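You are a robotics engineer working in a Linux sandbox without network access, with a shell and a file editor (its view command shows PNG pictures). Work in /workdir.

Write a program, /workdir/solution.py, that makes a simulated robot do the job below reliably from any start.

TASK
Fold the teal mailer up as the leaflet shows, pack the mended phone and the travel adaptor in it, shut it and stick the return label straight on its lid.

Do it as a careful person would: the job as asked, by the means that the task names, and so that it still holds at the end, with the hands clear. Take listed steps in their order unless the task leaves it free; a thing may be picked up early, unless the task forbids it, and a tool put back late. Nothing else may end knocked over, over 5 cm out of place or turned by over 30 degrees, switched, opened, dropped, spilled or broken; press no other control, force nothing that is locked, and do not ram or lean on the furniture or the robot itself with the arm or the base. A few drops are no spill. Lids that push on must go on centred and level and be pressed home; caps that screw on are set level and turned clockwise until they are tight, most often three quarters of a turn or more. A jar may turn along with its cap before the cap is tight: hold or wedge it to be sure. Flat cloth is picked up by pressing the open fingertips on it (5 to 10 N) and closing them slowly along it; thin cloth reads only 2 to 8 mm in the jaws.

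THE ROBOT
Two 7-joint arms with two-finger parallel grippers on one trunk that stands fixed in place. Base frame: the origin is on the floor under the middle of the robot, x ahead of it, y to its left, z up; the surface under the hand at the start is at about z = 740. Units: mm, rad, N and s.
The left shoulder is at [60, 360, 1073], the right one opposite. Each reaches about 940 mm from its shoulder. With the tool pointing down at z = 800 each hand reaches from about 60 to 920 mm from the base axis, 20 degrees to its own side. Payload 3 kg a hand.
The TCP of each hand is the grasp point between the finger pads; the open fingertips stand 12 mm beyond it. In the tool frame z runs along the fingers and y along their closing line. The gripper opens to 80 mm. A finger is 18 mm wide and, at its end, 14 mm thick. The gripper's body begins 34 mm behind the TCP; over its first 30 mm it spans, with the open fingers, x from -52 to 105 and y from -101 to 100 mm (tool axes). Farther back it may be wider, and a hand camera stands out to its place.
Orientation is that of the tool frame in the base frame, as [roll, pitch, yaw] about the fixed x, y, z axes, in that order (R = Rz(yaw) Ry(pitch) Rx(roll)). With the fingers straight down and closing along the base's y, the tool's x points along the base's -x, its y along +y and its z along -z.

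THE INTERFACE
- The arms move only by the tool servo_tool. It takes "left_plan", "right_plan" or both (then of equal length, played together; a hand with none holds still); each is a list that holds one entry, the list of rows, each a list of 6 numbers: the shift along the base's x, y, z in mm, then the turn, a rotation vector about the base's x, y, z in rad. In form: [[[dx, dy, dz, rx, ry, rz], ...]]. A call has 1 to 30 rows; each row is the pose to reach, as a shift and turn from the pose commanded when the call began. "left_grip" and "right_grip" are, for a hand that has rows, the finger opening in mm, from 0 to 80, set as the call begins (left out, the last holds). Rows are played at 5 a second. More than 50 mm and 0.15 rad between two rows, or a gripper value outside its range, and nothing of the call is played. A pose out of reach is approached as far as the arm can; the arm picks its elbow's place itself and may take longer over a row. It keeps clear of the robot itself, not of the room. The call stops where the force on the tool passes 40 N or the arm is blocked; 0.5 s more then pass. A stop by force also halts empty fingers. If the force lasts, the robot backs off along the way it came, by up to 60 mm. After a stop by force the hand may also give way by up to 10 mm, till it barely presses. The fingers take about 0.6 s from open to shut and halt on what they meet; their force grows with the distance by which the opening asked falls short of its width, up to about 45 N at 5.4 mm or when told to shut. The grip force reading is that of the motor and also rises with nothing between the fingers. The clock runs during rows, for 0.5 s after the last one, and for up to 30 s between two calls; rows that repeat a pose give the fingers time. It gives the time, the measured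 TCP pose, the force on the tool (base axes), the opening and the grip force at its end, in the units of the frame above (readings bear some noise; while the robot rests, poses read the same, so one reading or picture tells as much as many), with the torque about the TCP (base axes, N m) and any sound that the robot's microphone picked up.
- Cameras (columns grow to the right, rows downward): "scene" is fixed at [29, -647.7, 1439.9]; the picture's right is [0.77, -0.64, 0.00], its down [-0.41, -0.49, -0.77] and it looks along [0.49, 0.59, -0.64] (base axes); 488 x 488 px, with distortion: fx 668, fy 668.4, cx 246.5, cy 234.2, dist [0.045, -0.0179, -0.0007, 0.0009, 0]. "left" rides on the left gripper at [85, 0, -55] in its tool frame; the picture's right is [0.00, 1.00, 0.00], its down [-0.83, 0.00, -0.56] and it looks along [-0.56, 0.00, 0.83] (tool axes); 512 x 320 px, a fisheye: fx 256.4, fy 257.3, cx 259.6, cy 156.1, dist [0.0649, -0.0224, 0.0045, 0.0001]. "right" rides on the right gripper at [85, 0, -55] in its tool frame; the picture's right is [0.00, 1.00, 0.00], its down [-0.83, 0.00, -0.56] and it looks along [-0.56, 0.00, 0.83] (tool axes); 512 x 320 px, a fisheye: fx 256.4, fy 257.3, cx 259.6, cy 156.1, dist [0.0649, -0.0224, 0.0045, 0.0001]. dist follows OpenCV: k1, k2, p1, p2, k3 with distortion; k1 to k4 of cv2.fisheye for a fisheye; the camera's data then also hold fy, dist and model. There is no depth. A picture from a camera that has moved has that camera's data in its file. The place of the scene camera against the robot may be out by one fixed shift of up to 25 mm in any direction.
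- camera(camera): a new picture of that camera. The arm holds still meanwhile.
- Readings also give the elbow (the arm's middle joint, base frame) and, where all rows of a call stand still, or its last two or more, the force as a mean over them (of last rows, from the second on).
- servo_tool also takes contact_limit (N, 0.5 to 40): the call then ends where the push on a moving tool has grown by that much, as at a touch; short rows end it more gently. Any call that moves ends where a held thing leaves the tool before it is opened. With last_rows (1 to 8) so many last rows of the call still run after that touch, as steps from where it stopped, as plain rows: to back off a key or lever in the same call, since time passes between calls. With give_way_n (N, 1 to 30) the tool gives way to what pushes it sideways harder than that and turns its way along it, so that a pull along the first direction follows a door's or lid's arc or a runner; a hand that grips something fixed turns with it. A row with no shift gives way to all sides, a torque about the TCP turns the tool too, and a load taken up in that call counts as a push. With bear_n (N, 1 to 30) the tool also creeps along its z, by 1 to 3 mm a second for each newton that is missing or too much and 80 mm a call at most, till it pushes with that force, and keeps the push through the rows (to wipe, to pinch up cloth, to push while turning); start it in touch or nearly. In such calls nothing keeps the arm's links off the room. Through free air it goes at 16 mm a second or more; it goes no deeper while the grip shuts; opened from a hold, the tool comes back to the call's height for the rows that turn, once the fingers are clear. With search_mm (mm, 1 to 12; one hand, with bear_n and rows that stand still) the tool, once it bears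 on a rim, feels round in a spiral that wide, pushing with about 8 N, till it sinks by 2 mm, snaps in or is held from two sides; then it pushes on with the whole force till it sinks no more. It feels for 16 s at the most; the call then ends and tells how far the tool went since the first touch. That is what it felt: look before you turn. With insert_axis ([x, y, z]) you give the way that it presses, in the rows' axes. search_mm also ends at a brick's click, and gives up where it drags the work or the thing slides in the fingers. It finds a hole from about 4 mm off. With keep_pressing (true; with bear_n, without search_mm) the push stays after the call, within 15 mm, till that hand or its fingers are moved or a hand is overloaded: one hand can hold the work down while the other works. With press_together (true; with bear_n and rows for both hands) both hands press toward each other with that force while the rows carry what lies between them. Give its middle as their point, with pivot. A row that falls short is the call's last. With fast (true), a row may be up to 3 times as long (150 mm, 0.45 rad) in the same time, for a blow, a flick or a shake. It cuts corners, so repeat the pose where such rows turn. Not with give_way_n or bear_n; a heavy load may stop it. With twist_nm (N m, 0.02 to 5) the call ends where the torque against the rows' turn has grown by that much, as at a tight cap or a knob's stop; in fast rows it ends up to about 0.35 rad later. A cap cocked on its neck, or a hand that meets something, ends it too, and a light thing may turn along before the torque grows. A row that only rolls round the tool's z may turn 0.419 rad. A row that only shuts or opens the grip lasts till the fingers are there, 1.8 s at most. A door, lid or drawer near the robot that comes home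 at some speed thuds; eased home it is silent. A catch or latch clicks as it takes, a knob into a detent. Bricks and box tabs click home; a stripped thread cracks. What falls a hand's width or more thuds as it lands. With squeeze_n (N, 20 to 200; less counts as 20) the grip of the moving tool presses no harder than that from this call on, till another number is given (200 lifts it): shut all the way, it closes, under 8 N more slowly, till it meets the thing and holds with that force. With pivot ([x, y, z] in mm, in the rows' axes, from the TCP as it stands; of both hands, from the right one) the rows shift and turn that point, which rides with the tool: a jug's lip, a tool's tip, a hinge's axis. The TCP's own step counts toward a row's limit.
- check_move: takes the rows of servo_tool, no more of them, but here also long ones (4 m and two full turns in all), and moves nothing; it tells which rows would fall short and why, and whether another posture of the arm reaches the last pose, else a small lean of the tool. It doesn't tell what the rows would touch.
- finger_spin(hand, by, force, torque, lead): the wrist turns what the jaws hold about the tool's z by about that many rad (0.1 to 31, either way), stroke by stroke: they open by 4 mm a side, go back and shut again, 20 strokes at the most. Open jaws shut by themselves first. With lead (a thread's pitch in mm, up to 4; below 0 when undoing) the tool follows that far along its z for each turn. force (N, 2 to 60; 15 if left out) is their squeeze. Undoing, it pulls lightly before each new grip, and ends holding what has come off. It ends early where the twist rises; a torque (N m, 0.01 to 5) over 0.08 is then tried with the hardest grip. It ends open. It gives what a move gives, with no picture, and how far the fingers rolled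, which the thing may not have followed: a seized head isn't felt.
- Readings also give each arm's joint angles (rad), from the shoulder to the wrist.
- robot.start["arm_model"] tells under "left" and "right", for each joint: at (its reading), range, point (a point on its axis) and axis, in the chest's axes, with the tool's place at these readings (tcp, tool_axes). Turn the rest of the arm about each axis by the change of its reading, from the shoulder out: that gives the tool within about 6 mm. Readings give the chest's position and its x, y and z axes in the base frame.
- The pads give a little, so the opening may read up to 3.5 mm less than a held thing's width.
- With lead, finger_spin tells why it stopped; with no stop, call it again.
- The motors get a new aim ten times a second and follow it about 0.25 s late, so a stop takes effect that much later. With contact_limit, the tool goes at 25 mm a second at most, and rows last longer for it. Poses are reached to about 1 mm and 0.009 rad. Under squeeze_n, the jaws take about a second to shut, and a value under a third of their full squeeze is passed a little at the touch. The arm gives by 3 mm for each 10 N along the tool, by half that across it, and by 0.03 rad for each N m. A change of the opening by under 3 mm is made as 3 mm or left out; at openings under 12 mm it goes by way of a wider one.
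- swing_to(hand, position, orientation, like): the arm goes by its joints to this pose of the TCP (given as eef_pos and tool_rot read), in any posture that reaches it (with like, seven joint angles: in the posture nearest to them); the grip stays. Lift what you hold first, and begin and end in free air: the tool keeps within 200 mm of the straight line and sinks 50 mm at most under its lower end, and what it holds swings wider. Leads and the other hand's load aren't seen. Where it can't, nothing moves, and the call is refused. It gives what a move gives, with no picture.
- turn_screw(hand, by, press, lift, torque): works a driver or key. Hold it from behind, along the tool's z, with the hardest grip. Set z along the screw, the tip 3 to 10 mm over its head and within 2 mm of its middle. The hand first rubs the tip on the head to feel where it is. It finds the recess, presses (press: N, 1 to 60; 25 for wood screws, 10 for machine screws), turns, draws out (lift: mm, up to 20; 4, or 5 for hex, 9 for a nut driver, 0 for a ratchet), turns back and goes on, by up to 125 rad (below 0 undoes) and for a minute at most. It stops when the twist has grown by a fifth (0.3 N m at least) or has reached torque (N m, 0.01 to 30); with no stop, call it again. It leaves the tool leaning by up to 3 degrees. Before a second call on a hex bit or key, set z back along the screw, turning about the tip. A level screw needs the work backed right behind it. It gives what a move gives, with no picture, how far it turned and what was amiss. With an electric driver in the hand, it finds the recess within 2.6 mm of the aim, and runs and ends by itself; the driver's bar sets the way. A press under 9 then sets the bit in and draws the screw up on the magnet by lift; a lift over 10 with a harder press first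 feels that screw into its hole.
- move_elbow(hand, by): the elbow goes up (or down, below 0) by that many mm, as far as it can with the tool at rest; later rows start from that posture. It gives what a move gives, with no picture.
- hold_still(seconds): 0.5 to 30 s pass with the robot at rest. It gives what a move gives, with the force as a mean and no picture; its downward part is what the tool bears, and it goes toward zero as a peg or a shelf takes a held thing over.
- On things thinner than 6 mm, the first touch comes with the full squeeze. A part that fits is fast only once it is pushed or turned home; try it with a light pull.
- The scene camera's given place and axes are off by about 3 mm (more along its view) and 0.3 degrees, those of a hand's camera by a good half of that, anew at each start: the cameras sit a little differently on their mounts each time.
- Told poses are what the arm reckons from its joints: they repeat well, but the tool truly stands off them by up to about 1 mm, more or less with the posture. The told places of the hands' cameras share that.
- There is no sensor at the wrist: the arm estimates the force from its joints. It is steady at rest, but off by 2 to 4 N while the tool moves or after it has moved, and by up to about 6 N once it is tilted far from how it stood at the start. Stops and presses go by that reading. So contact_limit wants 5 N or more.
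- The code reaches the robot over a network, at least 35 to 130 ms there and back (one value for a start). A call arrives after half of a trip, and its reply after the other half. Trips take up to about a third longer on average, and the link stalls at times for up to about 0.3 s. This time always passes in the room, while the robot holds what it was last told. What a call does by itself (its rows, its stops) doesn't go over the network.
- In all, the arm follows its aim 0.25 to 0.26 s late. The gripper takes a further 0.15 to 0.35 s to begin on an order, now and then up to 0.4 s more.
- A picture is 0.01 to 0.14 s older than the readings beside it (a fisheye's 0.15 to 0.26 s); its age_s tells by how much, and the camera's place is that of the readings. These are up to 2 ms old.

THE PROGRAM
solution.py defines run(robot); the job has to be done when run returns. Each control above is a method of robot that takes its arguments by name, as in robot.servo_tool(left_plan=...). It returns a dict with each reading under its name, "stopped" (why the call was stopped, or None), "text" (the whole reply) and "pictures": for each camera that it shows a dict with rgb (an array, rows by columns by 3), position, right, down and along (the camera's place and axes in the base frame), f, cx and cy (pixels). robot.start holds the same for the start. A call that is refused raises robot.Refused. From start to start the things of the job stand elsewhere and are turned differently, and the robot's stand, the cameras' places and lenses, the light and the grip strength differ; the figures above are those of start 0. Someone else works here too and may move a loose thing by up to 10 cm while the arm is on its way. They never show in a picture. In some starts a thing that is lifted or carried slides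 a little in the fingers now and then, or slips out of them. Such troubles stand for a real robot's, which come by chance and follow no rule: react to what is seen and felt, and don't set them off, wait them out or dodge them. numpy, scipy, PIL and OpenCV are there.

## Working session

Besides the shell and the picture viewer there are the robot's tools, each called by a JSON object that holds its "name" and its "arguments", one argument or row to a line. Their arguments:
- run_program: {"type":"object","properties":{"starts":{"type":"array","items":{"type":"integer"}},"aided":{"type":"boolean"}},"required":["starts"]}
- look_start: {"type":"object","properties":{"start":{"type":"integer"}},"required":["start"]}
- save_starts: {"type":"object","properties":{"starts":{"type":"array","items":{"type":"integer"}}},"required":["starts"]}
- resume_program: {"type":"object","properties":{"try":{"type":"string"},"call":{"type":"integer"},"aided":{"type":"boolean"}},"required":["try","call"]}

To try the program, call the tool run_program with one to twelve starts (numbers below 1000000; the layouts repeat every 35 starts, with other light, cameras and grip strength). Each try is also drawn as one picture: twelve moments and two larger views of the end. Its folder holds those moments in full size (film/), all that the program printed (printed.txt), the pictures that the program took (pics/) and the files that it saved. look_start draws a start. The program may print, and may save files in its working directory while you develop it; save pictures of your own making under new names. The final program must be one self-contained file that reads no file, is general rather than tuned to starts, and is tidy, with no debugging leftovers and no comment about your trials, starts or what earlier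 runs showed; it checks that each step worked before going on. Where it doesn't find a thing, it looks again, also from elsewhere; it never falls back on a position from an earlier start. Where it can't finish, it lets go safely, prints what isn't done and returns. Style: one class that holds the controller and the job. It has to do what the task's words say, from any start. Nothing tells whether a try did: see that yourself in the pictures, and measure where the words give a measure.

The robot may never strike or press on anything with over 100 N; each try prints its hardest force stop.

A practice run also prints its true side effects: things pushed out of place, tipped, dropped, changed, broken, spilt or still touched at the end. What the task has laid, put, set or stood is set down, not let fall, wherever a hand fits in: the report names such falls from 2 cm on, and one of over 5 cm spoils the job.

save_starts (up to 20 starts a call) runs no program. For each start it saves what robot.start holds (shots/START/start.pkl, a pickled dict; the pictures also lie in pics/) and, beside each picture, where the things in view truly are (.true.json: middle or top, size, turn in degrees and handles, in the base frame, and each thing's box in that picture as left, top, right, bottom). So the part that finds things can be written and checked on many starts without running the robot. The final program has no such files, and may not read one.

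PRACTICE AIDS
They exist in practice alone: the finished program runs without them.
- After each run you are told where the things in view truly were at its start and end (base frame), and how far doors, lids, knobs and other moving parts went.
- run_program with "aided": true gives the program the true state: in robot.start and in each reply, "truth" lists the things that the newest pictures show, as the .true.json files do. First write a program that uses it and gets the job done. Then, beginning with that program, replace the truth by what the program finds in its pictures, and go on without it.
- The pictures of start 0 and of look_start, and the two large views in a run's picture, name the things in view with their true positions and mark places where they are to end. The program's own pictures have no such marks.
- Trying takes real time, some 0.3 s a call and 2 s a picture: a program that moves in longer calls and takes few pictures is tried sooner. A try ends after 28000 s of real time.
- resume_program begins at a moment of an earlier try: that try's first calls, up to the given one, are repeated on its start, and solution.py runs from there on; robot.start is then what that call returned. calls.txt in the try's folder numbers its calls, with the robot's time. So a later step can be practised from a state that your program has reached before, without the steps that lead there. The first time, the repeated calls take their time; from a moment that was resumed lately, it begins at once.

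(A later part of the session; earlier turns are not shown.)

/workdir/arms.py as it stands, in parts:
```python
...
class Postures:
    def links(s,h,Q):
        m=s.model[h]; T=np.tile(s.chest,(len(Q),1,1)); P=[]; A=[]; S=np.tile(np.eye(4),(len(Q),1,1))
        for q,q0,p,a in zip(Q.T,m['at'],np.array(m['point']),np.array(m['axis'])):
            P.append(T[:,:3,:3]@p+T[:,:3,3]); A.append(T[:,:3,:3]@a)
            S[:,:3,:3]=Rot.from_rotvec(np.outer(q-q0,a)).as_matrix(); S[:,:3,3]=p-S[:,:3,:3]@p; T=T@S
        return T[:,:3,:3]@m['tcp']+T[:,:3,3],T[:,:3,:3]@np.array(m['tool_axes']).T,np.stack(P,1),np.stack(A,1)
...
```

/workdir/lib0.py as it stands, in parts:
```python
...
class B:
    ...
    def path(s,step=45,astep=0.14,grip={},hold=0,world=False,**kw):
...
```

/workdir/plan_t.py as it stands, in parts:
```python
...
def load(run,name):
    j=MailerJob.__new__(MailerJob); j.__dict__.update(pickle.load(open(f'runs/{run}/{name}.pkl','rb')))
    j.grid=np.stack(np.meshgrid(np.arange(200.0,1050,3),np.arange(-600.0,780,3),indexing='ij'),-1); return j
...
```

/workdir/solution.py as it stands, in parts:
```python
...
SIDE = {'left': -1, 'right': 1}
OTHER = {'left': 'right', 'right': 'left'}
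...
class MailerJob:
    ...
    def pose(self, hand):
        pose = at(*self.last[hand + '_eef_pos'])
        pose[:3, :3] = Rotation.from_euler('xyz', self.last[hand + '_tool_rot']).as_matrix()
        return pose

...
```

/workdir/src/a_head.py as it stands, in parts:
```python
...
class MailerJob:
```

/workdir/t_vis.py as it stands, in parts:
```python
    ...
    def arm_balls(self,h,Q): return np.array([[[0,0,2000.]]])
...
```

```bash
cd /workdir && ls shots | head -3; cat > ak.py <<'E'
import glob,pickle,numpy as np,types
exec(''.join(open(f).read() for f in sorted(glob.glob('src/*.py'))))
np.set_printoptions(precision=2,suppress=True,linewidth=200)
st=pickle.load(open('shots/0/start.pkl','rb'))
J=MailerJob(types.SimpleNamespace(start=st))
def show(l,r):
    B={h:J.arm_balls(h,np.array([q],float))[0] for h,q in (('left',l),('right',r))}
    for h,q in (('left',l),('right',r)):
        p,a,pts,ax=J.links(h,np.array([q],float)); print(h,'tcp',p[0].round(),'elbow',pts[0,3].round(),'wrist',pts[0,4].round(),'p6',pts[0,6].round(),'ax6',ax[0,5],'cam',a[0,:,0])
    D=norm(B['left'][:,None]-B['right'],axis=2); print('min',D.min().round(),np.unravel_index(D.argmin(),D.shape))
if __name__=='__main__':
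    print(np.array(st['arm_model']['left']['range']).T); print(np.array(st['arm_model']['left']['point']).round(), st['arm_model']['left'].keys())
    show([0.32, 0.4, 0.02, 2.39, 0.81, 0.39, -2.11],[-0.3, 0.74, 1.35, 1.76, -0.76, 1.29, -0.2])
    show([-0.3, 0.09, 0.46, 2.46, -0.19, 0.39, 0.32],[-0.37, 0.77, 1.43, 2.0, -0.79, 0.88, -0.18])
    show([-1.88, 0.21, 1.93, 2.41, -0.28, 0.83, 0.25],[2.48, -0.29, -1.66, 2.48, 1.3, -0.58, 2.08])
E
python3 ak.py; for r in 2117 2123; do cat runs/144_start$r/printed.txt | cut -c1-150; grep -c . runs/144_start$r/calls.txt; done; awk '{printf "%s:%s:%s ", $1, $2, substr($4,1,3)}' runs/144_start2117/calls.txt | tr ' ' '\n' | tail -75 | tr '\n' ' '; echo; awk '{printf "%s:%s:%s ", $1, $2, substr($4,1,3)}' runs/144_start2123/calls.txt | tr ' ' '\n' | tail -75 | tr '\n' ' '
```

```text
0
1
10
[[-2.86 -1.73 -2.86  0.1  -2.86 -0.58 -3.65]
 [ 2.86  1.73  2.86  3.04  2.86  3.12  2.08]]
[[ 60. 360.   0.]
 [ 60. 360.   0.]
 [  1. 368. 310.]
 [ 79. 348. 326.]
 [417. 270. 141.]
 [417. 270. 141.]
 [503. 251.  34.]] dict_keys(['at', 'range', 'point', 'axis', 'slides', 'tcp', 'tool_axes'])
left tcp [520. 198. 789.] elbow [ 248.  296. 1332.] wrist [ 445.  224. 1000.] p6 [523. 227. 885.] ax6 [-0.41  0.87 -0.25] cam [ 0.11  0.95 -0.29]
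right tcp [ 509.   77. 1035.] elbow [ 300. -350. 1294.] wrist [ 480.   -4. 1243.] p6 [ 509.   78. 1135.] ax6 [-0.95  0.33 -0.  ] cam [-0.13 -0.99  0.01]
min 182.0 (np.int64(5), np.int64(7))
left tcp [575. 271. 927.] elbow [ 168.  355. 1381.] wrist [ 448.  300. 1111.] p6 [ 553.  272. 1025.] ax6 [0.31 0.95 0.07] cam [-0.98  0.   -0.22]
right tcp [ 437.  138. 1021.] elbow [ 302. -366. 1292.] wrist [ 421.   -5. 1194.] p6 [ 437.  109. 1117.] ax6 [-0.98  0.17  0.05] cam [-0.   -0.96 -0.29]
min 151.0 (np.int64(4), np.int64(7))
left tcp [538. 340. 978.] elbow [ 122.  419. 1388.] wrist [ 454.  360. 1186.] p6 [ 539.  339. 1078.] ax6 [0.25 0.97 0.01] cam [-1. -0.  0.]
right tcp [ 524. -111. 1005.] elbow [ 187. -355. 1374.] wrist [ 335.  -90. 1124.] p6 [ 457. -133. 1076.] ax6 [0.46 0.63 0.62] cam [0.69 0.19 0.7 ]
min 400.0 (np.int64(4), np.int64(3))
Trouble while trying to lock the right wall: a pose is out of reach
Trouble while trying to lock the right wall: a pose is out of reach
Trouble while trying to lock the right wall: a pose is out of reach
Not done: lock the right wall, lock the left wall, open the lid wide, pack the phone, pack the adaptor, fold the left wing, fold the right wing, tuck 
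363
Trouble while trying to tuck the flap in: a pose is out of reach
Trouble while trying to tuck the flap in: a pose is out of reach
Trouble while trying to tuck the flap in: a pose is out of reach
Not done: tuck the flap in, press the lid home, stick the label on
664
289:482.9:ser 290:484.7:ser 291:486.2:ser 292:487.8:ser 293:489.6:ser 294:490.7:ser 295:492.5:ser 296:494.2:swi 297:494.3:che 298:495.6:ser 299:495.7:cam 300:497.5:ser 301:501.2:swi 302:501.3:che 303:503.2:ser 304:505.0:ser 305:509.8:ser 306:511.8:ser 307:513.5:ser 308:515.3:ser 309:517.1:ser 310:518.7:ser 311:520.4:ser 312:521.6:ser 313:522.4:ser 314:524.1:ser 315:524.9:ser 316:526.7:ser 317:528.2:ser 318:530.2:ser 319:532.0:ser 320:534.5:swi 321:534.6:che 322:536.0:ser 323:539.6:swi 324:539.7:che 325:541.0:ser 326:541.1:cam 327:543.6:ser 328:545.9:swi 329:546.0:che 330:548.0:ser 331:549.6:ser 332:551.4:ser 333:552.6:ser 334:554.0:ser 335:556.4:swi 336:556.5:che 337:558.6:swi 338:558.7:che 339:560.8:swi 340:562.2:ser 341:564.0:ser 342:565.4:swi 343:565.4:che 344:566.8:ser 345:566.9:cam 346:568.6:ser 347:570.5:swi 348:570.5:che 349:572.7:swi 350:572.8:che 351:574.9:swi 352:576.3:ser 353:577.9:ser 354:579.5:ser 355:580.5:ser 356:581.9:ser 357:583.7:ser 358:585.2:ser 359:587.0:ser 360:588.2:ser 361:590.0:ser 362:591.4:ser 363:592.9:ser 
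590:1025.4:ser 591:1026.6:ser 592:1028.4:ser 593:1029.7:swi 594:1029.7:che 595:1031.1:ser 596:1031.2:cam 597:1034.5:ser 598:1035.4:swi 599:1035.5:che 600:1036.4:ser 601:1036.5:cam 602:1038.1:ser 603:1042.6:swi 604:1042.7:che 605:1044.7:ser 606:1046.2:ser 607:1048.0:ser 608:1049.4:ser 609:1051.5:swi 610:1051.6:che 611:1053.2:ser 612:1054.8:ser 613:1056.9:ser 614:1058.9:ser 615:1060.5:ser 616:1062.3:ser 617:1063.8:ser 618:1065.4:ser 619:1068.6:swi 620:1068.7:che 621:1069.8:ser 622:1071.6:ser 623:1073.8:ser 624:1078.4:ser 625:1084.8:ser 626:1086.7:ser 627:1088.2:ser 628:1089.9:ser 629:1091.8:ser 630:1093.0:ser 631:1094.8:ser 632:1098.0:ser 633:1099.4:ser 634:1101.7:ser 635:1103.3:ser 636:1104.7:ser 637:1106.3:ser 638:1108.0:ser 639:1109.8:ser 640:1111.4:ser 641:1113.2:ser 642:1115.5:ser 643:1118.2:ser 644:1120.0:ser 645:1121.3:ser 646:1122.7:ser 647:1124.7:ser 648:1125.5:ser 649:1127.9:swi 650:1128.0:che 651:1129.4:ser 652:1130.1:ser 653:1131.9:ser 654:1133.3:ser 655:1135.1:ser 656:1135.8:ser 657:1136.7:swi 658:1136.8:che 659:1138.1:ser 660:1138.9:ser 661:1140.7:ser 662:1142.1:ser 663:1143.9:ser 664:1144.6:ser 
```

```bash
cd /workdir && cat src/*.py > solution.py && cat >> solution.py <<'E'


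def run(robot):
    np.set_printoptions(precision=2,suppress=True,linewidth=200)
    s=MailerJob.__new__(MailerJob); s.robot=robot; s.last=robot.start; s.aim={h:s.pose(h) for h in SIDE}; s.box=np.eye(4); s.clicked=False
    F=open('log.txt','w')
    def ex(t): return [l[:400] for l in t.split('\n') if l and not l.startswith(('left_','right_','chest','clock','stops so'))]
    def st(tag): print(tag,ex(s.last.get('text','')),*[(np.array(s.last[h+'_joint angles']),s.last[h+'_eef_pos'],s.last[h+'_elbow'],s.last[h+'_ft_force']) for h in SIDE],file=F,flush=True)
    st('start')
    hand='right' if s.last['clock']<800 else 'left'
    def chk(d=(-8,0,38)):
        print('  check',d,robot.check_move(**{hand+'_plan':[[[*d,0,0,0]]]})['text'][:400],file=F,flush=True)
    for d in ((-8,0,38),(0,0,150),(0,-SIDE[hand]*60,150),(40,0,150)): chk(d)
    for h,by in ((hand,30),(hand,-60),(hand,-60),(hand,120),(OTHER[hand],-40),(OTHER[hand],80)):
        try: s.last=robot.move_elbow(hand=h,by=by)
        except robot.Refused as e: print('refused',e,file=F); continue
        st(f'elbow {h} {by}'); chk(); chk((0,0,150))
E
```

```text
(no output)
```

{"name": "resume_program", "arguments": {
  "try": "144_start2117",
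  "call": 312
}}

```text
start 2117: the program ran to its end; ended at 533 s after 22 calls; force stops 0; side effects: ret box front is still touched; ret box left front ear is still touched; ret box left back ear is still touched; picture: runs/148_start2117/film.png
truly, at the start (base frame, mm): teal mailer middle [639.0, 68.0, 741.0], turned -34.0 degrees; mended phone middle [595.0, 367.0, 748.0], turned 40.0 degrees; teal mailer inside top [641.0, 71.0, 743.0], turned -34.0 degrees; travel adaptor middle [694.0, 434.0, 751.0], turned -179.0 degrees; return label middle [475.0, -165.0, 815.0], turned -80.0 degrees; label feeder middle [525.0, -155.0, 777.0], turned -80.0 degrees; teal mailer front wall middle [593.0, -1.0, 741.0], turned to 0.0 degrees (shut 90.0, open 0.0); teal mailer left front ear middle [504.0, 60.0, 741.0], turned to -0.0 degrees (shut 90.0, open 0.0); teal mailer right front ear middle [683.0, -59.0, 741.0], turned to -0.0 degrees (shut 90.0, open 0.0); teal mailer left lid wing middle [647.0, 260.0, 741.0], turned to 0.0 degrees (shut 90.0, open 0.0); teal mailer left outer wall middle [539.0, 135.0, 741.0], turned to -0.0 degrees (shut 90.0, open 0.0); teal mailer left wall top middle [510.0, 154.0, 741.0], turned to -0.0 degrees (shut 90.0, open 0.0); teal mailer left back ear middle [595.0, 196.0, 741.0], turned to 0.0 degrees (shut 90.0, open 0.0); teal mailer left inner wall middle [482.0, 173.0, 741.0], turned to -0.0 degrees (shut 90.0, open 0.0); teal mailer right outer wall middle [739.0, 1.0, 741.0], turned to -0.0 degrees (shut 90.0, open 0.0); teal mailer right wall top middle [768.0, -18.0, 741.0], turned to -0.0 degrees (shut 90.0, open 0.0)
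truly, at the end (base frame, mm): teal mailer middle [532.0, 304.0, 741.0], turned -93.0 degrees; mended phone middle [667.0, 584.0, 748.0], turned 91.0 degrees; teal mailer inside top [536.0, 304.0, 743.0], turned -93.0 degrees; travel adaptor middle [791.0, 576.0, 751.0], turned -180.0 degrees; teal mailer left front ear middle [508.0, 393.0, 771.0], turned to 82.0 degrees (shut 90.0, open 0.0); teal mailer left back ear middle [565.0, 391.0, 772.0], turned to 80.6 degrees (shut 90.0, open 0.0); teal mailer left outer wall middle [537.0, 424.0, 742.0], turned to 0.6 degrees (shut 90.0, open 0.0); teal mailer left wall top middle [539.0, 459.0, 742.0], turned to 0.0 degrees (shut 90.0, open 0.0); teal mailer front wall middle [481.0, 306.0, 773.0], turned to 91.8 degrees (shut 90.0, open 0.0); teal mailer left lid wing middle [589.0, 401.0, 854.0], turned to -0.7 degrees (shut 90.0, open 0.0); teal mailer left inner wall middle [541.0, 492.0, 743.0], turned to -0.0 degrees (shut 90.0, open 0.0); teal mailer right front ear middle [500.0, 219.0, 771.0], turned to 87.3 degrees (shut 90.0, open 0.0); teal mailer back wall middle [583.0, 301.0, 773.0], turned to 90.1 degrees (shut 90.0, open 0.0); teal mailer lid middle [584.0, 301.0, 854.0], turned to -0.6 degrees (shut 90.0, open 0.0); teal mailer right outer wall middle [527.0, 193.0, 763.0], turned to 43.1 degrees (shut 90.0, open 0.0); teal mailer right wall top middle [526.0, 167.0, 787.0], turned to 1.2 degrees (shut 90.0, open 0.0)
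truly, parts that move: teal mailer front wall turns from 90 (shut) to 0 (open) degrees: 0 at the start, -2.6 to 122.2 on the way, 91.8 at the end; teal mailer left front ear turns from 90 (shut) to 0 (open) degrees: -0 at the start, -0.9 to 143.7 on the way, 82 at the end; teal mailer right front ear turns from 90 (shut) to 0 (open) degrees: -0 at the start, -0.4 to 135.4 on the way, 87.3 at the end; teal mailer left lid wing turns from 90 (shut) to 0 (open) degrees: 0 at the start, -14.1 to 3.3 on the way, -0.7 at the end; teal mailer left outer wall turns from 90 (shut) to 0 (open) degrees: -0 at the start, -0 to 6 on the way, 0.6 at the end; teal mailer left wall top turns from 90 (shut) to 0 (open) degrees: -0 at the start, -0.1 to -0 on the way, 0 at the end; teal mailer left back ear turns from 90 (shut) to 0 (open) degrees: 0 at the start, 0 to 145.3 on the way, 80.6 at the end; teal mailer left inner wall turns from 90 (shut) to 0 (open) degrees: -0 at the start, -0 to -0 on the way, -0 at the end
```

```bash
cd /workdir; cat runs/148*/log.txt | sed 's/array//g'
```

```text
start ["right joints allow a turn about the tool's z of: [2.793, -3.491]"] (([ 0.16,  0.89, -0.65,  2.06,  1.36,  1.91,  0.15]), [506.4, 391.1, 794.9], [350.9, 364.9, 1222.0], [-2.9, -0.3, 19.6]) (([ 0.44,  1.1 ,  0.9 ,  1.3 , -0.87,  1.15, -0.15]), [439.3, 273.8, 856.7], [307.9, -172.0, 1172.0], [0.8, 0.4, -1.0])
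  check (-8, 0, 38) right hand would fall short: row 1 (row 1: the arm would meet the other arm; short by 21.0 mm and 0.0 rad; no clear posture reaches the last pose from here; it does with the tool turned by [0.192, 0.192, 0.0] rad about the base axes)
  check (0, 0, 150) right hand would fall short: row 1 (row 1: the arm would meet the other arm; short by 128.0 mm and 0.0 rad; no clear posture reaches the last pose from here; it does with the tool turned by [0.192, 0.192, 0.0] rad about the base axes)
  check (0, -60, 150) every row is in reach
  check (40, 0, 150) right hand would fall short: row 1 (row 1: the arm would meet the other arm; short by 57.0 mm and 0.0 rad; no clear posture reaches the last pose from here; it does with the tool turned by [0.262, 0.0, 0.0] rad about the base axes)
elbow right 30 [] (([ 0.16,  0.89, -0.65,  2.06,  1.36,  1.91,  0.15]), [506.4, 390.9, 794.9], [350.9, 364.9, 1222.0], [-2.6, -0.4, 18.9]) (([ 0.57,  0.98,  0.67,  1.32, -0.63,  1.05, -0.24]), [439.4, 273.9, 856.7], [283.9, -156.2, 1194.9], [-0.1, 0.0, -0.6])
  check (-8, 0, 38) right hand would fall short: row 1 (row 1: the arm would meet the other arm; short by 21.0 mm and 0.0 rad; no clear posture reaches the last pose from here; it does with the tool turned by [0.192, 0.192, 0.0] rad about the base axes)
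  check (0, 0, 150) right hand would fall short: row 1 (row 1: the arm would meet the other arm; short by 128.0 mm and 0.0 rad; no clear posture reaches the last pose from here; it does with the tool turned by [0.192, 0.192, 0.0] rad about the base axes)
elbow right -60 [] (([ 0.16,  0.89, -0.65,  2.06,  1.36,  1.91,  0.15]), [506.5, 391.0, 794.9], [350.9, 364.9, 1222.0], [-2.8, -0.5, 19.5]) (([ 0.34,  1.26,  1.16,  1.28, -1.14,  1.29, -0.08]), [439.1, 274.4, 857.4], [327.8, -185.0, 1136.9], [0.2, 0.1, -1.1])
  check (-8, 0, 38) right hand would fall short: row 1 (row 1: the arm would meet the other arm; short by 19.0 mm and 0.0 rad; no clear posture reaches the last pose from here; it does with the tool turned by [0.192, 0.192, 0.0] rad about the base axes)
  check (0, 0, 150) right hand would fall short: row 1 (row 1: the arm would meet the other arm; short by 126.0 mm and 0.0 rad; no clear posture reaches the last pose from here; it does with the tool turned by [0.192, 0.192, 0.0] rad about the base axes)
elbow right -60 [] (([ 0.16,  0.89, -0.65,  2.06,  1.36,  1.91,  0.15]), [506.5, 391.0, 794.9], [350.9, 364.9, 1222.0], [-2.6, -0.3, 19.4]) (([ 0.28,  1.54,  1.51,  1.26, -1.52,  1.52, -0.03]), [439.3, 274.2, 856.2], [342.0, -194.9, 1076.9], [0.0, 0.0, -0.3])
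  check (-8, 0, 38) right hand would fall short: row 1 (row 1: the arm would meet the other arm; short by 19.0 mm and 0.0 rad; no clear posture reaches the last pose from here; it does with the tool turned by [0.192, 0.192, 0.0] rad about the base axes)
  check (0, 0, 150) right hand would fall short: row 1 (row 1: the arm would meet the other arm; short by 126.0 mm and 0.0 rad; no clear posture reaches the last pose from here; it does with the tool turned by [0.192, 0.192, 0.0] rad about the base axes)
elbow right 120 [] (([ 0.16,  0.89, -0.65,  2.06,  1.36,  1.91,  0.15]), [506.6, 391.0, 794.9], [350.9, 364.9, 1222.0], [-1.9, -0.4, 18.4]) (([ 0.54,  1.  ,  0.71,  1.31, -0.67,  1.07, -0.22]), [439.2, 274.5, 856.7], [289.0, -159.2, 1190.8], [-1.1, 0.0, -0.7])
  check (-8, 0, 38) right hand would fall short: row 1 (row 1: the arm would meet the other arm; short by 21.0 mm and 0.0 rad; no clear posture reaches the last pose from here; it does with the tool turned by [0.192, 0.192, 0.0] rad about the base axes)
  check (0, 0, 150) right hand would fall short: row 1 (row 1: the arm would meet the other arm; short by 128.0 mm and 0.0 rad; no clear posture reaches the last pose from here; it does with the tool turned by [0.192, 0.192, 0.0] rad about the base axes)
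elbow left -40 [] (([-1.39,  1.08,  0.87,  2.16,  0.37,  1.06,  0.72]), [507.3, 391.1, 794.5], [177.0, 647.0, 1176.2], [1.2, -1.0, 19.6]) (([ 0.55,  1.  ,  0.71,  1.31, -0.67,  1.07, -0.22]), [439.4, 275.1, 857.1], [289.0, -159.2, 1190.8], [-1.3, -1.2, -0.3])
  check (-8, 0, 38) every row is in reach
  check (0, 0, 150) every row is in reach
elbow left 80 [] (([-0.72,  0.74,  0.25,  2.1 ,  0.94,  1.4 ,  0.34]), [507.5, 391.6, 794.6], [278.0, 524.9, 1252.0], [-1.7, -0.2, 17.0]) (([ 0.55,  1.  ,  0.71,  1.31, -0.67,  1.07, -0.22]), [439.4, 274.8, 857.0], [289.0, -159.2, 1190.8], [-0.9, -1.0, -0.2])
  check (-8, 0, 38) every row is in reach
  check (0, 0, 150) every row is in reach
```

{"name": "resume_program", "arguments": {
  "try": "144_start2123",
  "call": 643
}}

```text
start 2123: the program ran to its end; ended at 1125 s after 22 calls; force stops 4, the hardest at 54 N; side effects: ret box lid is still touched; ret box flap is still touched; picture: runs/149_start2123/film.png
truly, at the start (base frame, mm): teal mailer middle [603.0, 12.0, 741.0], turned -50.0 degrees; mended phone middle [787.0, 362.0, 748.0], turned -97.0 degrees; teal mailer inside top [606.0, 15.0, 743.0], turned -50.0 degrees; travel adaptor middle [543.0, 318.0, 751.0], turned -178.0 degrees; return label middle [753.0, -197.0, 815.0], turned -117.0 degrees; teal mailer right front ear middle [609.0, -123.0, 741.0], turned to -0.0 degrees (shut 90.0, open 0.0); teal mailer right outer wall middle [680.0, -80.0, 741.0], turned to -0.0 degrees (shut 90.0, open 0.0); teal mailer right wall top middle [702.0, -107.0, 741.0], turned to -0.0 degrees (shut 90.0, open 0.0); teal mailer right inner wall middle [724.0, -133.0, 741.0], turned to -0.0 degrees (shut 90.0, open 0.0); teal mailer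 front wall middle [539.0, -41.0, 741.0], turned to 0.0 degrees (shut 90.0, open 0.0); label feeder middle [799.0, -220.0, 777.0], turned -117.0 degrees; teal mailer right back ear middle [734.0, -18.0, 741.0], turned to 0.0 degrees (shut 90.0, open 0.0); teal mailer back wall middle [666.0, 65.0, 741.0], turned to -0.0 degrees (shut 90.0, open 0.0); teal mailer left inner wall middle [481.0, 156.0, 741.0], turned to -0.0 degrees (shut 90.0, open 0.0); teal mailer left front ear middle [471.0, 42.0, 741.0], turned to -0.0 degrees (shut 90.0, open 0.0); teal mailer left wall top middle [503.0, 131.0, 741.0], turned to -0.0 degrees (shut 90.0, open 0.0)
truly, at the end (base frame, mm): teal mailer middle [503.0, 122.0, 741.0], turned -91.0 degrees; mended phone middle [511.0, 126.0, 751.0], turned -1.0 degrees; teal mailer inside top [507.0, 122.0, 743.0], turned -91.0 degrees; travel adaptor middle [523.0, 153.0, 770.0], turned 179.0 degrees; return label middle [753.0, -197.0, 815.0], turned -117.0 degrees; teal mailer tuck flap middle [531.0, 121.0, 889.0], turned to 122.2 degrees (shut 90.0, open 0.0); teal mailer lid middle [554.0, 121.0, 854.0], turned to -1.4 degrees (shut 90.0, open 0.0); teal mailer right lid wing middle [530.0, 44.0, 855.0], turned to 90.0 degrees (shut 90.0, open 0.0); teal mailer left lid wing middle [532.0, 198.0, 855.0], turned to 90.9 degrees (shut 90.0, open 0.0); teal mailer right wall top middle [502.0, 37.0, 805.0], turned to 90.2 degrees (shut 90.0, open 0.0); teal mailer back wall middle [554.0, 121.0, 773.0], turned to 90.9 degrees (shut 90.0, open 0.0); teal mailer left wall top middle [504.0, 207.0, 805.0], turned to 89.8 degrees (shut 90.0, open 0.0); teal mailer right back ear middle [530.0, 36.0, 771.0], turned to 89.5 degrees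 (shut 90.0, open 0.0); teal mailer right inner wall middle [502.0, 40.0, 774.0], turned to 89.2 degrees (shut 90.0, open 0.0); teal mailer right outer wall middle [502.0, 33.0, 773.0], turned to 89.6 degrees (shut 90.0, open 0.0); teal mailer front wall middle [452.0, 123.0, 773.0], turned to 90.4 degrees (shut 90.0, open 0.0)
truly, parts that move: teal mailer right front ear turns from 90 (shut) to 0 (open) degrees: -0 at the start, -0.3 to 134.3 on the way, 89.4 at the end; teal mailer right outer wall turns from 90 (shut) to 0 (open) degrees: -0 at the start, -2.3 to 90.4 on the way, 89.6 at the end; teal mailer right wall top turns from 90 (shut) to 0 (open) degrees: -0 at the start, -0 to 98.6 on the way, 90.2 at the end; teal mailer right inner wall turns from 90 (shut) to 0 (open) degrees: -0 at the start, -0 to 112.2 on the way, 89.2 at the end; teal mailer front wall turns from 90 (shut) to 0 (open) degrees: 0 at the start, 0 to 123.9 on the way, 90.4 at the end; teal mailer right back ear turns from 90 (shut) to 0 (open) degrees: 0 at the start, 0 to 145.7 on the way, 89.5 at the end; teal mailer back wall turns from 90 (shut) to 0 (open) degrees: -0 at the start, -0.8 to 136.9 on the way, 90.9 at the end; teal mailer left inner wall turns from 90 (shut) to 0 (open) degrees: -0 at the start, -0 to 110.4 on the way, 89.5 at the end
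```

```bash
cd /workdir; cat runs/149*/log.txt | sed 's/array//g' | cut -c1-330
```

```text
start ['left hand out of reach, approached as far as the arm can: row 3 (row 3: joint 6, 7 at its end (1 is at the shoulder); short by 42.0 mm and 0.0 rad)', "left joints allow a turn about the tool's z of: [6.283, 0.0]"] (([-1.23, -0.6 ,  1.18,  2.69, -1.88, -0.57,  2.08]), [423.7, 277.5, 941.5], [79.9, 190.2, 1351.1], [-2.1, 0
  check (-8, 0, 38) left hand would fall short: row 1 (row 1: joint 6, 7 at its end (1 is at the shoulder); short by 35.0 mm and 0.0 rad; another posture of the arm reaches the last pose)
  check (0, 0, 150) left hand would fall short: row 1 (row 1: joint 6, 7 at its end (1 is at the shoulder); short by 147.0 mm and 0.0 rad; another posture of the arm reaches the last pose)
  check (0, 60, 150) left hand would fall short: row 1 (row 1: joint 6, 7 at its end (1 is at the shoulder); short by 153.0 mm and 0.017 rad; another posture of the arm reaches the last pose)
  check (40, 0, 150) left hand would fall short: row 1 (row 1: joint 6, 7 at its end (1 is at the shoulder); short by 153.0 mm and 0.0 rad; another posture of the arm reaches the last pose)
elbow left 30 ['left hand out of reach, approached as far as the arm can: row 1'] (([-1.23, -0.6 ,  1.18,  2.69, -1.88, -0.57,  2.08]), [423.7, 277.5, 941.4], [80.9, 189.9, 1351.0], [-2.1, -0.5, 1.4]) (([-0.14,  1.01,  1.1 ,  1.63, -0.71,  1.1 , -0.45]), [540.5, 105.2, 894.1], [355.0, -326.0, 1208.9], [0.5, 1.0, 1.9])
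  check (-8, 0, 38) left hand would fall short: row 1 (row 1: joint 6, 7 at its end (1 is at the shoulder); short by 35.0 mm and 0.0 rad; another posture of the arm reaches the last pose)
  check (0, 0, 150) left hand would fall short: row 1 (row 1: joint 6, 7 at its end (1 is at the shoulder); short by 147.0 mm and 0.0 rad; another posture of the arm reaches the last pose)
elbow left -60 ['left hand out of reach, approached as far as the arm can: row 1'] (([-1.23, -0.6 ,  1.18,  2.69, -1.88, -0.57,  2.08]), [423.7, 277.5, 941.4], [80.9, 189.9, 1351.0], [-2.1, -0.5, 1.4]) (([-0.14,  1.01,  1.1 ,  1.63, -0.71,  1.1 , -0.45]), [540.5, 105.2, 894.1], [355.0, -326.0, 1208.9], [0.7, 0.9, 1.9])
  check (-8, 0, 38) left hand would fall short: row 1 (row 1: joint 6, 7 at its end (1 is at the shoulder); short by 35.0 mm and 0.0 rad; another posture of the arm reaches the last pose)
  check (0, 0, 150) left hand would fall short: row 1 (row 1: joint 6, 7 at its end (1 is at the shoulder); short by 147.0 mm and 0.0 rad; another posture of the arm reaches the last pose)
elbow left -60 ['left hand out of reach, approached as far as the arm can: row 1'] (([-1.23, -0.6 ,  1.18,  2.69, -1.88, -0.57,  2.08]), [423.7, 277.6, 941.4], [80.9, 189.9, 1351.0], [-2.2, -0.4, 1.2]) (([-0.14,  1.01,  1.1 ,  1.63, -0.71,  1.1 , -0.45]), [540.5, 105.2, 894.1], [355.0, -326.0, 1208.9], [0.6, 0.9, 1.9])
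  check (-8, 0, 38) left hand would fall short: row 1 (row 1: joint 6, 7 at its end (1 is at the shoulder); short by 35.0 mm and 0.0 rad; another posture of the arm reaches the last pose)
  check (0, 0, 150) left hand would fall short: row 1 (row 1: joint 6, 7 at its end (1 is at the shoulder); short by 147.0 mm and 0.0 rad; another posture of the arm reaches the last pose)
elbow left 120 ['left hand out of reach, approached as far as the arm can: row 1'] (([-1.23, -0.6 ,  1.18,  2.69, -1.88, -0.57,  2.08]), [423.7, 277.5, 941.4], [80.9, 189.9, 1351.0], [-2.1, -0.4, 1.4]) (([-0.14,  1.01,  1.1 ,  1.63, -0.71,  1.1 , -0.45]), [540.5, 105.2, 894.1], [355.0, -326.0, 1208.9], [0.6, 1.0, 1.9])
  check (-8, 0, 38) left hand would fall short: row 1 (row 1: joint 6, 7 at its end (1 is at the shoulder); short by 35.0 mm and 0.0 rad; another posture of the arm reaches the last pose)
  check (0, 0, 150) left hand would fall short: row 1 (row 1: joint 6, 7 at its end (1 is at the shoulder); short by 147.0 mm and 0.0 rad; another posture of the arm reaches the last pose)
elbow right -40 [] (([-1.23, -0.6 ,  1.18,  2.69, -1.88, -0.57,  2.08]), [423.9, 277.3, 941.4], [80.9, 189.9, 1351.0], [-2.3, -0.6, 0.9]) (([-0.21,  1.19,  1.28,  1.61, -0.93,  1.22, -0.35]), [540.6, 105.3, 894.5], [372.2, -346.0, 1168.0], [-1.1, 2.8, 3.1])
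  check (-8, 0, 38) left hand would fall short: row 1 (row 1: joint 6, 7 at its end (1 is at the shoulder); short by 35.0 mm and 0.0 rad; another posture of the arm reaches the last pose)
  check (0, 0, 150) left hand would fall short: row 1 (row 1: joint 6, 7 at its end (1 is at the shoulder); short by 147.0 mm and 0.0 rad; another posture of the arm reaches the last pose)
elbow right 80 [] (([-1.23, -0.6 ,  1.18,  2.69, -1.88, -0.57,  2.08]), [423.9, 277.4, 941.4], [80.9, 189.9, 1351.0], [-2.3, -0.7, 0.8]) (([-0.01,  0.85,  0.9 ,  1.65, -0.46,  1.  , -0.58]), [540.5, 105.6, 893.8], [331.9, -298.2, 1243.0], [1.1, 2.9, 2.0])
  check (-8, 0, 38) left hand would fall short: row 1 (row 1: joint 6, 7 at its end (1 is at the shoulder); short by 35.0 mm and 0.0 rad; another posture of the arm reaches the last pose)
  check (0, 0, 150) left hand would fall short: row 1 (row 1: joint 6, 7 at its end (1 is at the shoulder); short by 147.0 mm and 0.0 rad; another posture of the arm reaches the last pose)
```

```bash
cd /workdir && python3 - <<'E'
import glob,pickle,os,numpy as np
steps='raise_right clamp_left roll_right raise_left roll_left open_lid pack_phone left_wing right_wing hold_side fold_flap tuck_flap press_lid take_label end'.split()
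print(steps)
for d in sorted(glob.glob('runs/14[07]*')):
    o=[]
    for s in steps:
        f=f'{d}/{s}.pkl'
        if os.path.exists(f):
            try: b=pickle.load(open(f,'rb'))['box']
            except Exception as e: continue
            o.append('%d/%d'%(b[0,3],np.degrees(np.arctan2(b[1,0],b[0,0]))+90))
    print(d[5:],*o)
E
ls runs/144_start2123/ runs/144_start2123/pics | tr '\n' ' ' | sed 's/[0-9a-z_]*.json//g' | cut -c1-1500
```

```text
['raise_right', 'clamp_left', 'roll_right', 'raise_left', 'roll_left', 'open_lid', 'pack_phone', 'left_wing', 'right_wing', 'hold_side', 'fold_flap', 'tuck_flap', 'press_lid', 'take_label', 'end']
140_start11 530/0 531/0 535/-2 534/-2 532/0 532/0 532/0 532/0 531/0 534/0 535/0 535/0 536/0 533/-1 535/-1
140_start12 529/0
140_start13 531/0 532/0 534/0 534/0 530/0 529/0 529/0 529/0 529/0 530/0 530/0 530/0 531/0 530/-1 530/-1
140_start15 531/0 531/0 531/-1 531/-1 529/0 530/0 530/0 530/0 530/0 530/0 531/0 531/0 532/0 530/-1 531/-2
140_start16 530/0 530/0 531/-2 532/-1 530/0 530/0 530/0 530/0 530/0 528/0 532/0 532/0 531/0 529/0 530/0
140_start20 531/0 532/0 534/-2 536/-2 532/0 531/0 532/0 532/0 531/0 532/0 533/0 533/0 535/0 533/-1 536/-1
140_start22 527/0 527/0 526/-1 528/-1 531/0 530/0 530/0 530/0 530/0 527/0 531/0 531/0 532/0 527/-1 531/-1
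140_start24 530/0 531/0 535/-1 540/-2 531/0 530/0
140_start25 531/0 530/0 530/-1 531/-2 529/0 530/0 530/0 530/0 530/0 529/0 530/0 530/0 530/0 529/-1 529/-1
140_start26 530/0 530/0 531/-1 533/-1 532/0 532/0 532/0 533/0 532/0 533/0 534/0 534/0 533/-1 530/-2 531/-2
140_start6 532/0 532/0 533/-2 533/-2 531/0 532/0 532/0 532/0 532/0 532/0 533/0 533/0 534/0 531/-1 532/-1
140_start7 531/0 531/0 534/-1 536/0 531/0 531/0 531/0 531/0 530/0 532/0 531/0 531/0 534/0 534/0 534/0
147_start1046 529/0 530/0 534/-1 536/-1 531/0 531/0 531/0 532/0 532/0 532/0 534/0 534/0 534/-1 531/-2 533/-2
147_start1049 532/0 532/0 534/-1 535/0 529/0 529/0 529/0 530/0 529/0 530/0 529/0 529/0 533/0 533/-2 532/-2
147_start2108 531/0 531/0 532/-1 565/-6
147_start2117 531/0 532/0 534/-1 535/-1 531/0 531/0 532/0 532/0 532/0 533/0 534/0 534/0 534/0 533/-1 536/-1
147_start2123 532/0 533/0 535/-2 539/-2 531/0 531/0 531/0 530/0 530/0 531/0 532/0 532/0 532/0 532/-1 532/-1
runs/144_start2123/: calls.txt film film.png pics printed.txt solution.py  runs/144_start2123/pics:  000_left.png  000_right.png  000_scene.png  002_left.png  003_right.png  006_left.png  007_right.png  009_left.png  010_right.png  013_left.png  014_right.png  016_left.png  017_right.png  020_left.png  021_right.png  023_left.png  024_right.png  030_left.png  032_left.png  042_left.png  050_left.png  052_left.png  062_left.png  070_left.png  071_right.png  081_left.png  082_right.png  093_left.png  094_right.png  103_left.png  104_right.png  115_left.png  116_right.png  153_right.png  184_left.png  228_left.png  248_right.png  288_right.png  304_right.png  328_left.png  349_right.png  430_right.png  466_left.png  497_left.png  510_left.png  516_left.png  518_left.png  532_left.png  537_left.png  543_left.png  545_left.png  557_left.png  562_left.png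  578_left.png  610_left.png  632_right.png  651_left.png  656_left.png 
```

```bash
cd /workdir && cat src/d_scene.py
```

```text
    # ---------------------------------------------------------------- the table

    def look_down(self, places, tilt=22, height=1110):
        """Pictures from high above; places gives x, y and the camera's azimuth for each hand."""
        poses = {}
        for hand, (x, y, azimuth) in places.items():
            shoulder = vec(60, -360 * SIDE[hand])
            out = vec(x, y) - shoulder
            place = shoulder + out * min(1, 670 / norm(out))
            poses[hand] = at(*place, height) @ tool(azimuth, tilt)
            self.rise(hand, 950)
        self.go(poses, dict.fromkeys(places, 80), frame=np.eye(4))
        return [self.picture(hand) for hand in places]

    def overview(self, x=500, y=20):
        return self.look_down({hand: (x, y - side * 220, 180) for hand, side in SIDE.items()})

    def locate_blank(self):
        """Looks for the flat blank from above it, then from other places."""
        x, y, _ = apply(self.box, vec(0, 42, 0))
        for place in ((np.clip(x - 40, 440, 620), np.clip(y, -60, 160)), (500, 20), (600, 60)):
            pose = self.find_blank(self.overview(*place))
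            if pose is not None:
                self.box = pose
                return
        raise Trouble('the blank is not to be seen')

    def survey(self):
        """Finds everything on the table and tunes the cameras."""
        self.box = at(540, 20, self.TABLE)
        self.locate_blank()
        x, y, _ = apply(self.box, vec(0, 42, 0))
        x, views = np.clip(x, 480, 620), []
        for places in ({'left': (x, y + 50, 100), 'right': (600, min(y - 400, -300), 260)},
                       {'left': (x - 40, y + 20, 180), 'right': (470, min(y - 400, -300), 180)},
                       {'left': (x, y - 20, 250), 'right': (470, min(y - 450, -350), 180)},
                       {'left': (470, max(y + 450, 400), 180), 'right': (x, y + 20, 110)},
                       {'left': (600, max(y + 400, 400), 100), 'right': (x, y - 50, 260)}):
            views += self.look_down(places, 20, 1080)
        self.calibrate(views)
        views += self.overview()
        self.map_table(views)

    def map_table(self, views):
        """Finds the table's ends, the loose things, and how much room there is toward the back."""
        x, y = self.grid[:, 0, 0], self.grid[0, :, 1]
        plain = np.nan_to_num(self.chart(views, 'bright', 0) + 2 * self.chart(views, 'orange', 0))

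        def step_in(values, places, low, high):
            change = np.convolve(values, (1, 1, 0, -1, -1), 'same')
            peak = np.argmax(change * (places > low) * (places < high))
            weights = np.maximum(change[peak - 2:peak + 3], 0) ** 2
            return np.average(places[peak - 2:peak + 3], weights=weights + 1e-9)

        self.edge = step_in(np.percentile(plain[:, np.abs(y) < 420], 60, axis=1), x, 260, 560)
        self.end = step_in(-np.median(plain[np.abs(x - self.edge - 220) < 200], 0), y, 380, 740)
        self.top = (self.grid[..., 0] > self.edge + 6) & (self.grid[..., 1] < self.end - 6)
        self.room = np.where(self.grid[..., 0] < 900, 99.0, 0)
        for name in ('label', 'phone', 'adaptor'):
            self.things[name] = self.seek(name, views)
        known = self.distance_from(self.occupied(list(self.things), blank=True)) < 24
        busy = np.fmin.reduce([self.chart([view], 'busy', 0) for view in views])
        blocked = ~(busy < 0.012) & ~known & (y < self.end - 24) & (x > self.edge + 300)[:, None]
        blocked = cv2.morphologyEx(blocked.astype(np.uint8), cv2.MORPH_OPEN,
                                   np.ones((1, 6), np.uint8))
        blocked = np.maximum.accumulate(blocked) > 0
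        self.room = self.distance_from(blocked) - self.distance_from(~blocked)

    def footprint(self, name):
        """The pose and half sizes of the rectangle that a thing takes, or the label's feeder."""
        if name == 'label':
            return self.things[name] @ at(y=39), vec(60, 72)
        return self.things[name], THINGS[name][0]

    def occupied(self, names, blank=False):
        mask = np.zeros(self.grid.shape[:2], np.uint8)
        for face in self.mailer_faces(self.box, self.folds) if blank else ():
            cells = (face[:, :2] - self.grid[0, 0]) / self.CELL
            cv2.fillPoly(mask, [cells[:, ::-1].round().astype(np.int32)], 1)
        for name in names:
            mask |= gap(self.grid, *self.footprint(name)) < 0
        return mask > 0

    def distance_from(self, mask):
        return cv2.distanceTransform((~mask).astype(np.uint8), cv2.DIST_L2, 5) * self.CELL

    def clearance(self, points, names):
        """How far points are from the named things and from what stands at the back."""
        cells = np.moveaxis((points - self.grid[0, 0]) / self.CELL, -1, 0)
        return np.min([map_coordinates(self.room, cells, order=1, mode='nearest')]
                      + [gap(points, *self.footprint(name)) for name in names], 0)

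    def spot(self, name, views):
        """Where a loose thing lies on the table in these views, or None."""
        within = self.room > 0
        if name != 'label':
            others = [other for other in self.things if other != name]
            within &= self.top & (self.distance_from(self.occupied(others)) > 3)
        return self.find_thing(name, views, within=within)

    def seek(self, name, views):
        """Finds a loose thing in the views, or else in new ones from other places."""
        hand = 'right' if name == 'label' else 'left'
        for x, y in ((560, 300), (680, 250), (460, 420), (680, 450), (560, 100), (None, None)):
            pose = self.spot(name, views)
            if pose is not None:
                return pose
            if x is not None:
                lookout = at(x, -SIDE[hand] * y, 1060) @ tool(180, 20)
                self.reach(hand, [lookout], 80, frame=np.eye(4))
                views = [self.picture(hand)]
        raise Trouble(f'the {name} is not to be seen')

    # ---------------------------------------------------------------- the phone and the adaptor

    def best_grip(self, name, grips, onward):
        """Of grips (in a thing's frame), the one with the most room for fingers, hand and arm."""
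        others = [other for other in ('phone', 'adaptor') if other != name and other in self.things]
        half = self.width_of(name) / 2

        def worth(grip):
            pose = self.things[name] @ grip
            fingers = apply(pose, raised(loop(rect(-10, 10, -half - 26, half + 26)), 0))[:, :2]
            body = apply(pose, raised(loop(HAND), -34))[:, :2]
            return (min(self.clearance(fingers, others).min(), 10) / 10
                    + min(self.clearance(body, ['label']).min(), 0) / 100
                    + self.postures_for('left', [pose @ at(z=-150), pose] + onward(grip))[0][1])

        return max(grips, key=worth)

    @staticmethod
    def width_of(name):
        return 2 * THINGS[name][0][0] + 2

    def sits_well(self, name, grip):
        """Whether a thing is in the left jaws, and the phone sticks out no farther than meant."""
        if abs(self.width('left') - self.width_of(name) + 2) >= 6:
            return False
        if name != 'phone':
            return True
        beyond = np.array(list(product(range(-40, 41, 2), range(70, 130, 3), [0])))
        points = apply(self.pose('left') @ inv(grip), beyond * np.sign(grip[1, 0]))
        return (self.sample([self.picture('left')], 'orange', points) > 0.2).mean() < 0.03

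    def in_box(self, name):
        return (self.folds.get('left inner', 0) > 70
                and gap(self.things[name][:2, 3], self.box, vec(88, 53)) < 0)

    def pick(self, name, grips, onward):
        """Takes a thing with the left hand and lifts it; gives the grip in the thing's frame.

        onward(grip) is the way that the hand is to go with it.
        """
        hand, world = 'left', np.eye(4)
        for _ in range(6):
            grip = self.best_grip(name, grips, onward)
            pose = self.things[name] @ grip
            self.reach(hand, [at(z=110) @ pose, pose, at(z=80) @ pose] + onward(grip), 80,
                       frame=world)
            for above in (110, 32):
                self.move(hand, at(z=above) @ self.things[name] @ grip, frame=world)
                views = [self.picture(hand)]
                seen = self.fit_thing(name, views, self.things[name])
                if seen is None:
                    self.things[name] = self.seek(name, views)
                    break
                self.things[name] = seen
            else:
                pose = self.things[name] @ grip
                self.move(hand, pose, min(self.width_of(name) + 22, 80), step=6, frame=world,
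                          contact_limit=12)
                if not self.last['stopped']:
                    self.jaws(hand, 0)
                    self.lift(hand, 12, step=6)
                    if self.sits_well(name, grip):
                        return grip
                    self.lift(hand, -12, step=6, contact_limit=8)
                self.jaws(hand, 80)
                self.lift(hand, 130)
                self.things[name] = self.seek(name, [self.picture(hand)])
        raise Trouble(f'the {name} could not be gripped')

    def carry_thing(self, name, grips, onward):
        """Picks a thing up and takes it along its way, anew if it slips out."""
        for _ in range(4):
            if self.in_box(name):
                return
            grip = self.pick(name, grips, onward)
            way = onward(grip)
            try:
                self.move('left', [at(z=30) @ self.aim['left']] + way[:-1], step=30,
                          frame=np.eye(4), load=True)
                self.move('left', way[-1], step=7, frame=np.eye(4), load=True)
            except Trouble:
                self.jaws('left', 0)
                if self.width('left') > 10:
                    raise
            if self.width('left') > 10:
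                self.jaws('left', self.width_of(name) + 6, 4)
                self.things[name] = way[-1] @ inv(grip)
                self.lift('left', 90)
                return
            self.rise('left', 950)
            self.things[name] = self.seek(name, [self.picture('left')])
        raise Trouble(f'the {name} keeps slipping out')

    def lay_out(self):
        """Chooses where to fold: clear of the feeder, for work from the left and from the right."""
        pose, half = self.footprint('label')
        feeder = apply(pose, loop(rect(-half[0], half[0], -half[1], half[1])))
        self.left_line = max(80, feeder[:, 1].max() + 255)
        self.right_line = max(140, self.left_line, *(feeder[feeder[:, 0] < 640, 1] + 390))
        self.turn_spot = vec(self.edge + 170, max(self.left_line, 100))

    def work_area(self):
        """The distance of each place on the table from what the folding sweeps."""
        x, y = np.moveaxis(self.grid, -1, 0)
        folding = (x < 630) & (y < max(self.right_line + 235, self.left_line + 345))
        turning = norm(self.grid - self.turn_spot, axis=-1) < 250
        return self.distance_from(folding | turning | (y < self.right_line + 140))

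    def park(self, name):
        """Moves a thing out of the way of the folding, if it lies in it."""
        half, work = THINGS[name][0], self.work_area()
        if work[self.occupied([name])].min() > 12:
            return
        others = [other for other in self.things if other != name]
        x, y = np.moveaxis(self.grid, -1, 0)
        rooms = ((work, 20), (self.distance_from(~self.top), 30), (self.room, 70),
                 (self.distance_from(self.occupied([], blank=True)), 25),
                 (self.distance_from(self.occupied(others)), 45))
        ease = np.min([distance - wanted for distance, wanted in rooms], 0)
        ease = np.minimum(ease, 800 - np.hypot(x - 60, y - 360)).astype(np.float32)
        choices = []
        for yaw, size in ((0, half), (90, half[::-1])):
            least = cv2.erode(ease, np.ones((2 * size / self.CELL + 1).astype(int), np.uint8))
            score = np.minimum(least, 10) + (x + y) / 100
            choices.append((score.max(), flat(*self.grid.reshape(-1, 2)[score.argmax()], yaw)))
        goal = at(z=self.TABLE) @ max(choices, key=lambda choice: choice[0])[1]

        def onward(grip):
            end = min((goal @ rz(a) @ grip for a in (0, 180)), key=lambda end: (
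                abs(yaw_of(end) % 360 - 150)
                + abs(yaw_of(end) % 360 - yaw_of(self.things[name] @ grip) % 360) / 2))
            middle = between(self.things[name] @ grip, end, 0.5)
            return [at(z=42) @ middle, at(z=42) @ end, at(z=8) @ end, at(z=0.5) @ end]

        grips = [put((0, along, 5), tool(azimuth)) for azimuth in (90, 270)
                 for along in ((0, -35, 35) if name == 'phone' else (0,))]
        if name == 'adaptor':
            grips += [put((0, 0, 5), tool(azimuth)) for azimuth in (0, 180)]
        self.carry_thing(name, grips, onward)
        self.things[name] = self.seek(name, [self.picture('left')])

    # ---------------------------------------------------------------- bringing the blank

    @staticmethod
    def nook(x, y, camera, slack, z=0):
        """Shut fingertips standing in an inner corner of the blank's outline."""
        hx, hy = (8.8, 13) if camera % 180 == 0 else (13, 8.8)
        return put((x + np.sign(x) * (hx + slack), y + np.sign(y) * (hy + slack), z), tool(camera))

    def nooks_for(self, poses):
        """Two opposite inner corners by which the hands can slide the blank through the poses."""
        gaps = self.clearance(apply(poses, BLANK[::3]), self.things).min(1)
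        if gaps.min() < min(10, gaps[0] - 1):
            return None
        best, widest = None, 130
        for side, (x, y) in product((1, -1), ((-132, 53), (-78, 206))):
            corners = sorted([(side * 132, -53), (side * x, y)],
                             key=lambda corner: -apply(poses[4], vec(*corner))[1])
            plan, tips = {}, []
            for hand, corner in zip(SIDE, corners):
                for camera in sorted((0, 90, 180, 270), key=lambda camera: abs(wrap(
                        yaw_of(poses[4]) + camera - 180 - 10 * SIDE[hand])))[:2]:
                    path = poses @ self.nook(*corner, camera, 6)
                    places, body = path[:, :2, 3], apply(path, loop(HAND, 25))
                    stretch = norm(places - (60, -360 * SIDE[hand]), axis=1)
                    if (np.abs(wrap(yaw_of(path) - 180 - 20 * SIDE[hand])).max() < 100
                            and 340 < stretch.min() and stretch.max() < 790
                            and places[:, 0].min() > self.edge + 3
                            and self.clearance(places, self.things).min() > 26
                            and self.clearance(body, ['label']).min() > -15
                            and gap(body, *self.footprint('label')).min() > 10):
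                        plan[hand] = (*corner, camera)
                        tips.append(places)
                        break
            if len(plan) == 2 and (tips[0] - tips[1])[:, 1].min() > widest:
                best, widest = plan, (tips[0] - tips[1])[:, 1].min()
        return best

    def next_stroke(self, goal):
        """The first of the fewest strokes that slide the blank to the goal: nooks and poses."""
        middle = at(y=42)
        start, goal = self.box @ middle, goal @ middle
        target = (*goal[:2, 3], 0)
        places = [target[:2]] + [tuple(self.turn_spot + shift)
                                 for shift in product((-35, 0, 35, 70), (-50, 0, 50))]
        queue, done = [], set()

        def branch(state, strokes, first):
            for place, rest in product(places + [state[:2]], range(-165, 181, 15)):
                if abs(wrap(rest - state[2])) <= 95 and (*place, rest) != state:
                    away = 0 if (*place, rest) == target else 0.6 + abs(rest) / 60 + (
                        norm(place - self.turn_spot) / 400)
                    heappush(queue,
                             (strokes + away, len(done), strokes, state, (*place, rest), first))

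        firsts = []
        branch((*start[:2, 3], wrap(yaw_of(start) - yaw_of(goal))), 1, -1)
        for _ in range(6000):
            if not queue:
                break
            _, _, strokes, a, b, first = heappop(queue)
            if b in done:
                continue
            ends = np.linspace(a, (*b[:2], a[2] + wrap(b[2] - a[2])), 9)
            poses = np.array([at(z=self.TABLE) @ flat(x, y, rest + yaw_of(goal)) @ inv(middle)
                              for x, y, rest in ends])
            plan = self.nooks_for(poses)
            if plan:
                if first < 0:
                    first = len(firsts)
                    firsts.append((plan, poses))
                if b == target:
                    return firsts[first]
                done.add(b)
                branch(b, strokes + 1, first)
        return None

    def tug(self):
        """Drags the blank toward the open part of the table, under open fingertips."""
        middle = apply(self.box, vec(0, 42, 0))
        way = self.turn_spot - middle[:2]
        way *= min(1, 120 / norm(way))
        hand = 'left' if middle[1] > 0 else 'right'
        grip, world = put(middle, tool(180 + 20 * SIDE[hand])), np.eye(4)
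        self.home(OTHER[hand])
        self.reach(hand, [at(z=10) @ grip, at(*way) @ grip], 80, frame=world)
        self.move(hand, at(z=3) @ grip, step=2, frame=world)
        self.move(hand, self.aim[hand], hold=6, bear_n=10, frame=world)
        self.move(hand, at(*way) @ self.aim[hand], step=12, bear_n=10, frame=world)
        self.box = at(*way) @ self.box

    def slide(self, plan, poses):
        """Slides the blank through the poses between fingertips that stand in two nooks."""
        def tips(slack, z):
            return {hand: self.nook(*corner, slack, z + low[hand]) for hand, corner in plan.items()}

        low = dict.fromkeys(SIDE, 0)
        for hand, tip in tips(1, 1).items():
            self.reach(hand, [self.box @ tips(7, 120)[hand], *poses[::2] @ tip], 0, frame=np.eye(4))
        self.go(tips(7, 8))
        if not self.measure([self.picture(hand) for hand in SIDE], {}):
            return
        self.go(tips(7, -0.7), step=2.5)
        low = {hand: self.pose(hand)[2, 3] - self.TABLE - 12 for hand in SIDE}
        self.go(tips(7, 1))
        self.go(tips(1, 1), step=4)
        self.go({hand: poses @ tip for hand, tip in tips(1, 1).items()}, step=20, turn_step=6,
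                frame=np.eye(4))
        self.box = poses[-1]
        self.go({hand: [tips(5, 2)[hand], tips(5, 120)[hand]] for hand in SIDE})

    def bring_blank(self):
        """Slides the blank round till its front wall reaches over the table's edge."""
        goal = at(self.edge + 79, self.left_line, self.TABLE) @ rz(-90)
        self.home('left')
        for _ in range(12):
            self.locate_blank()
            miss = np.abs(step_to(self.box, goal))
            if miss[0] < 4 and miss[1] < 12 and np.degrees(miss[5]) < 2:
                return
            stroke = self.next_stroke(goal)
            with suppress(Trouble):
                self.slide(*stroke) if stroke else self.tug()
            self.folds = {}
        raise Trouble('the blank does not come to the edge')
```

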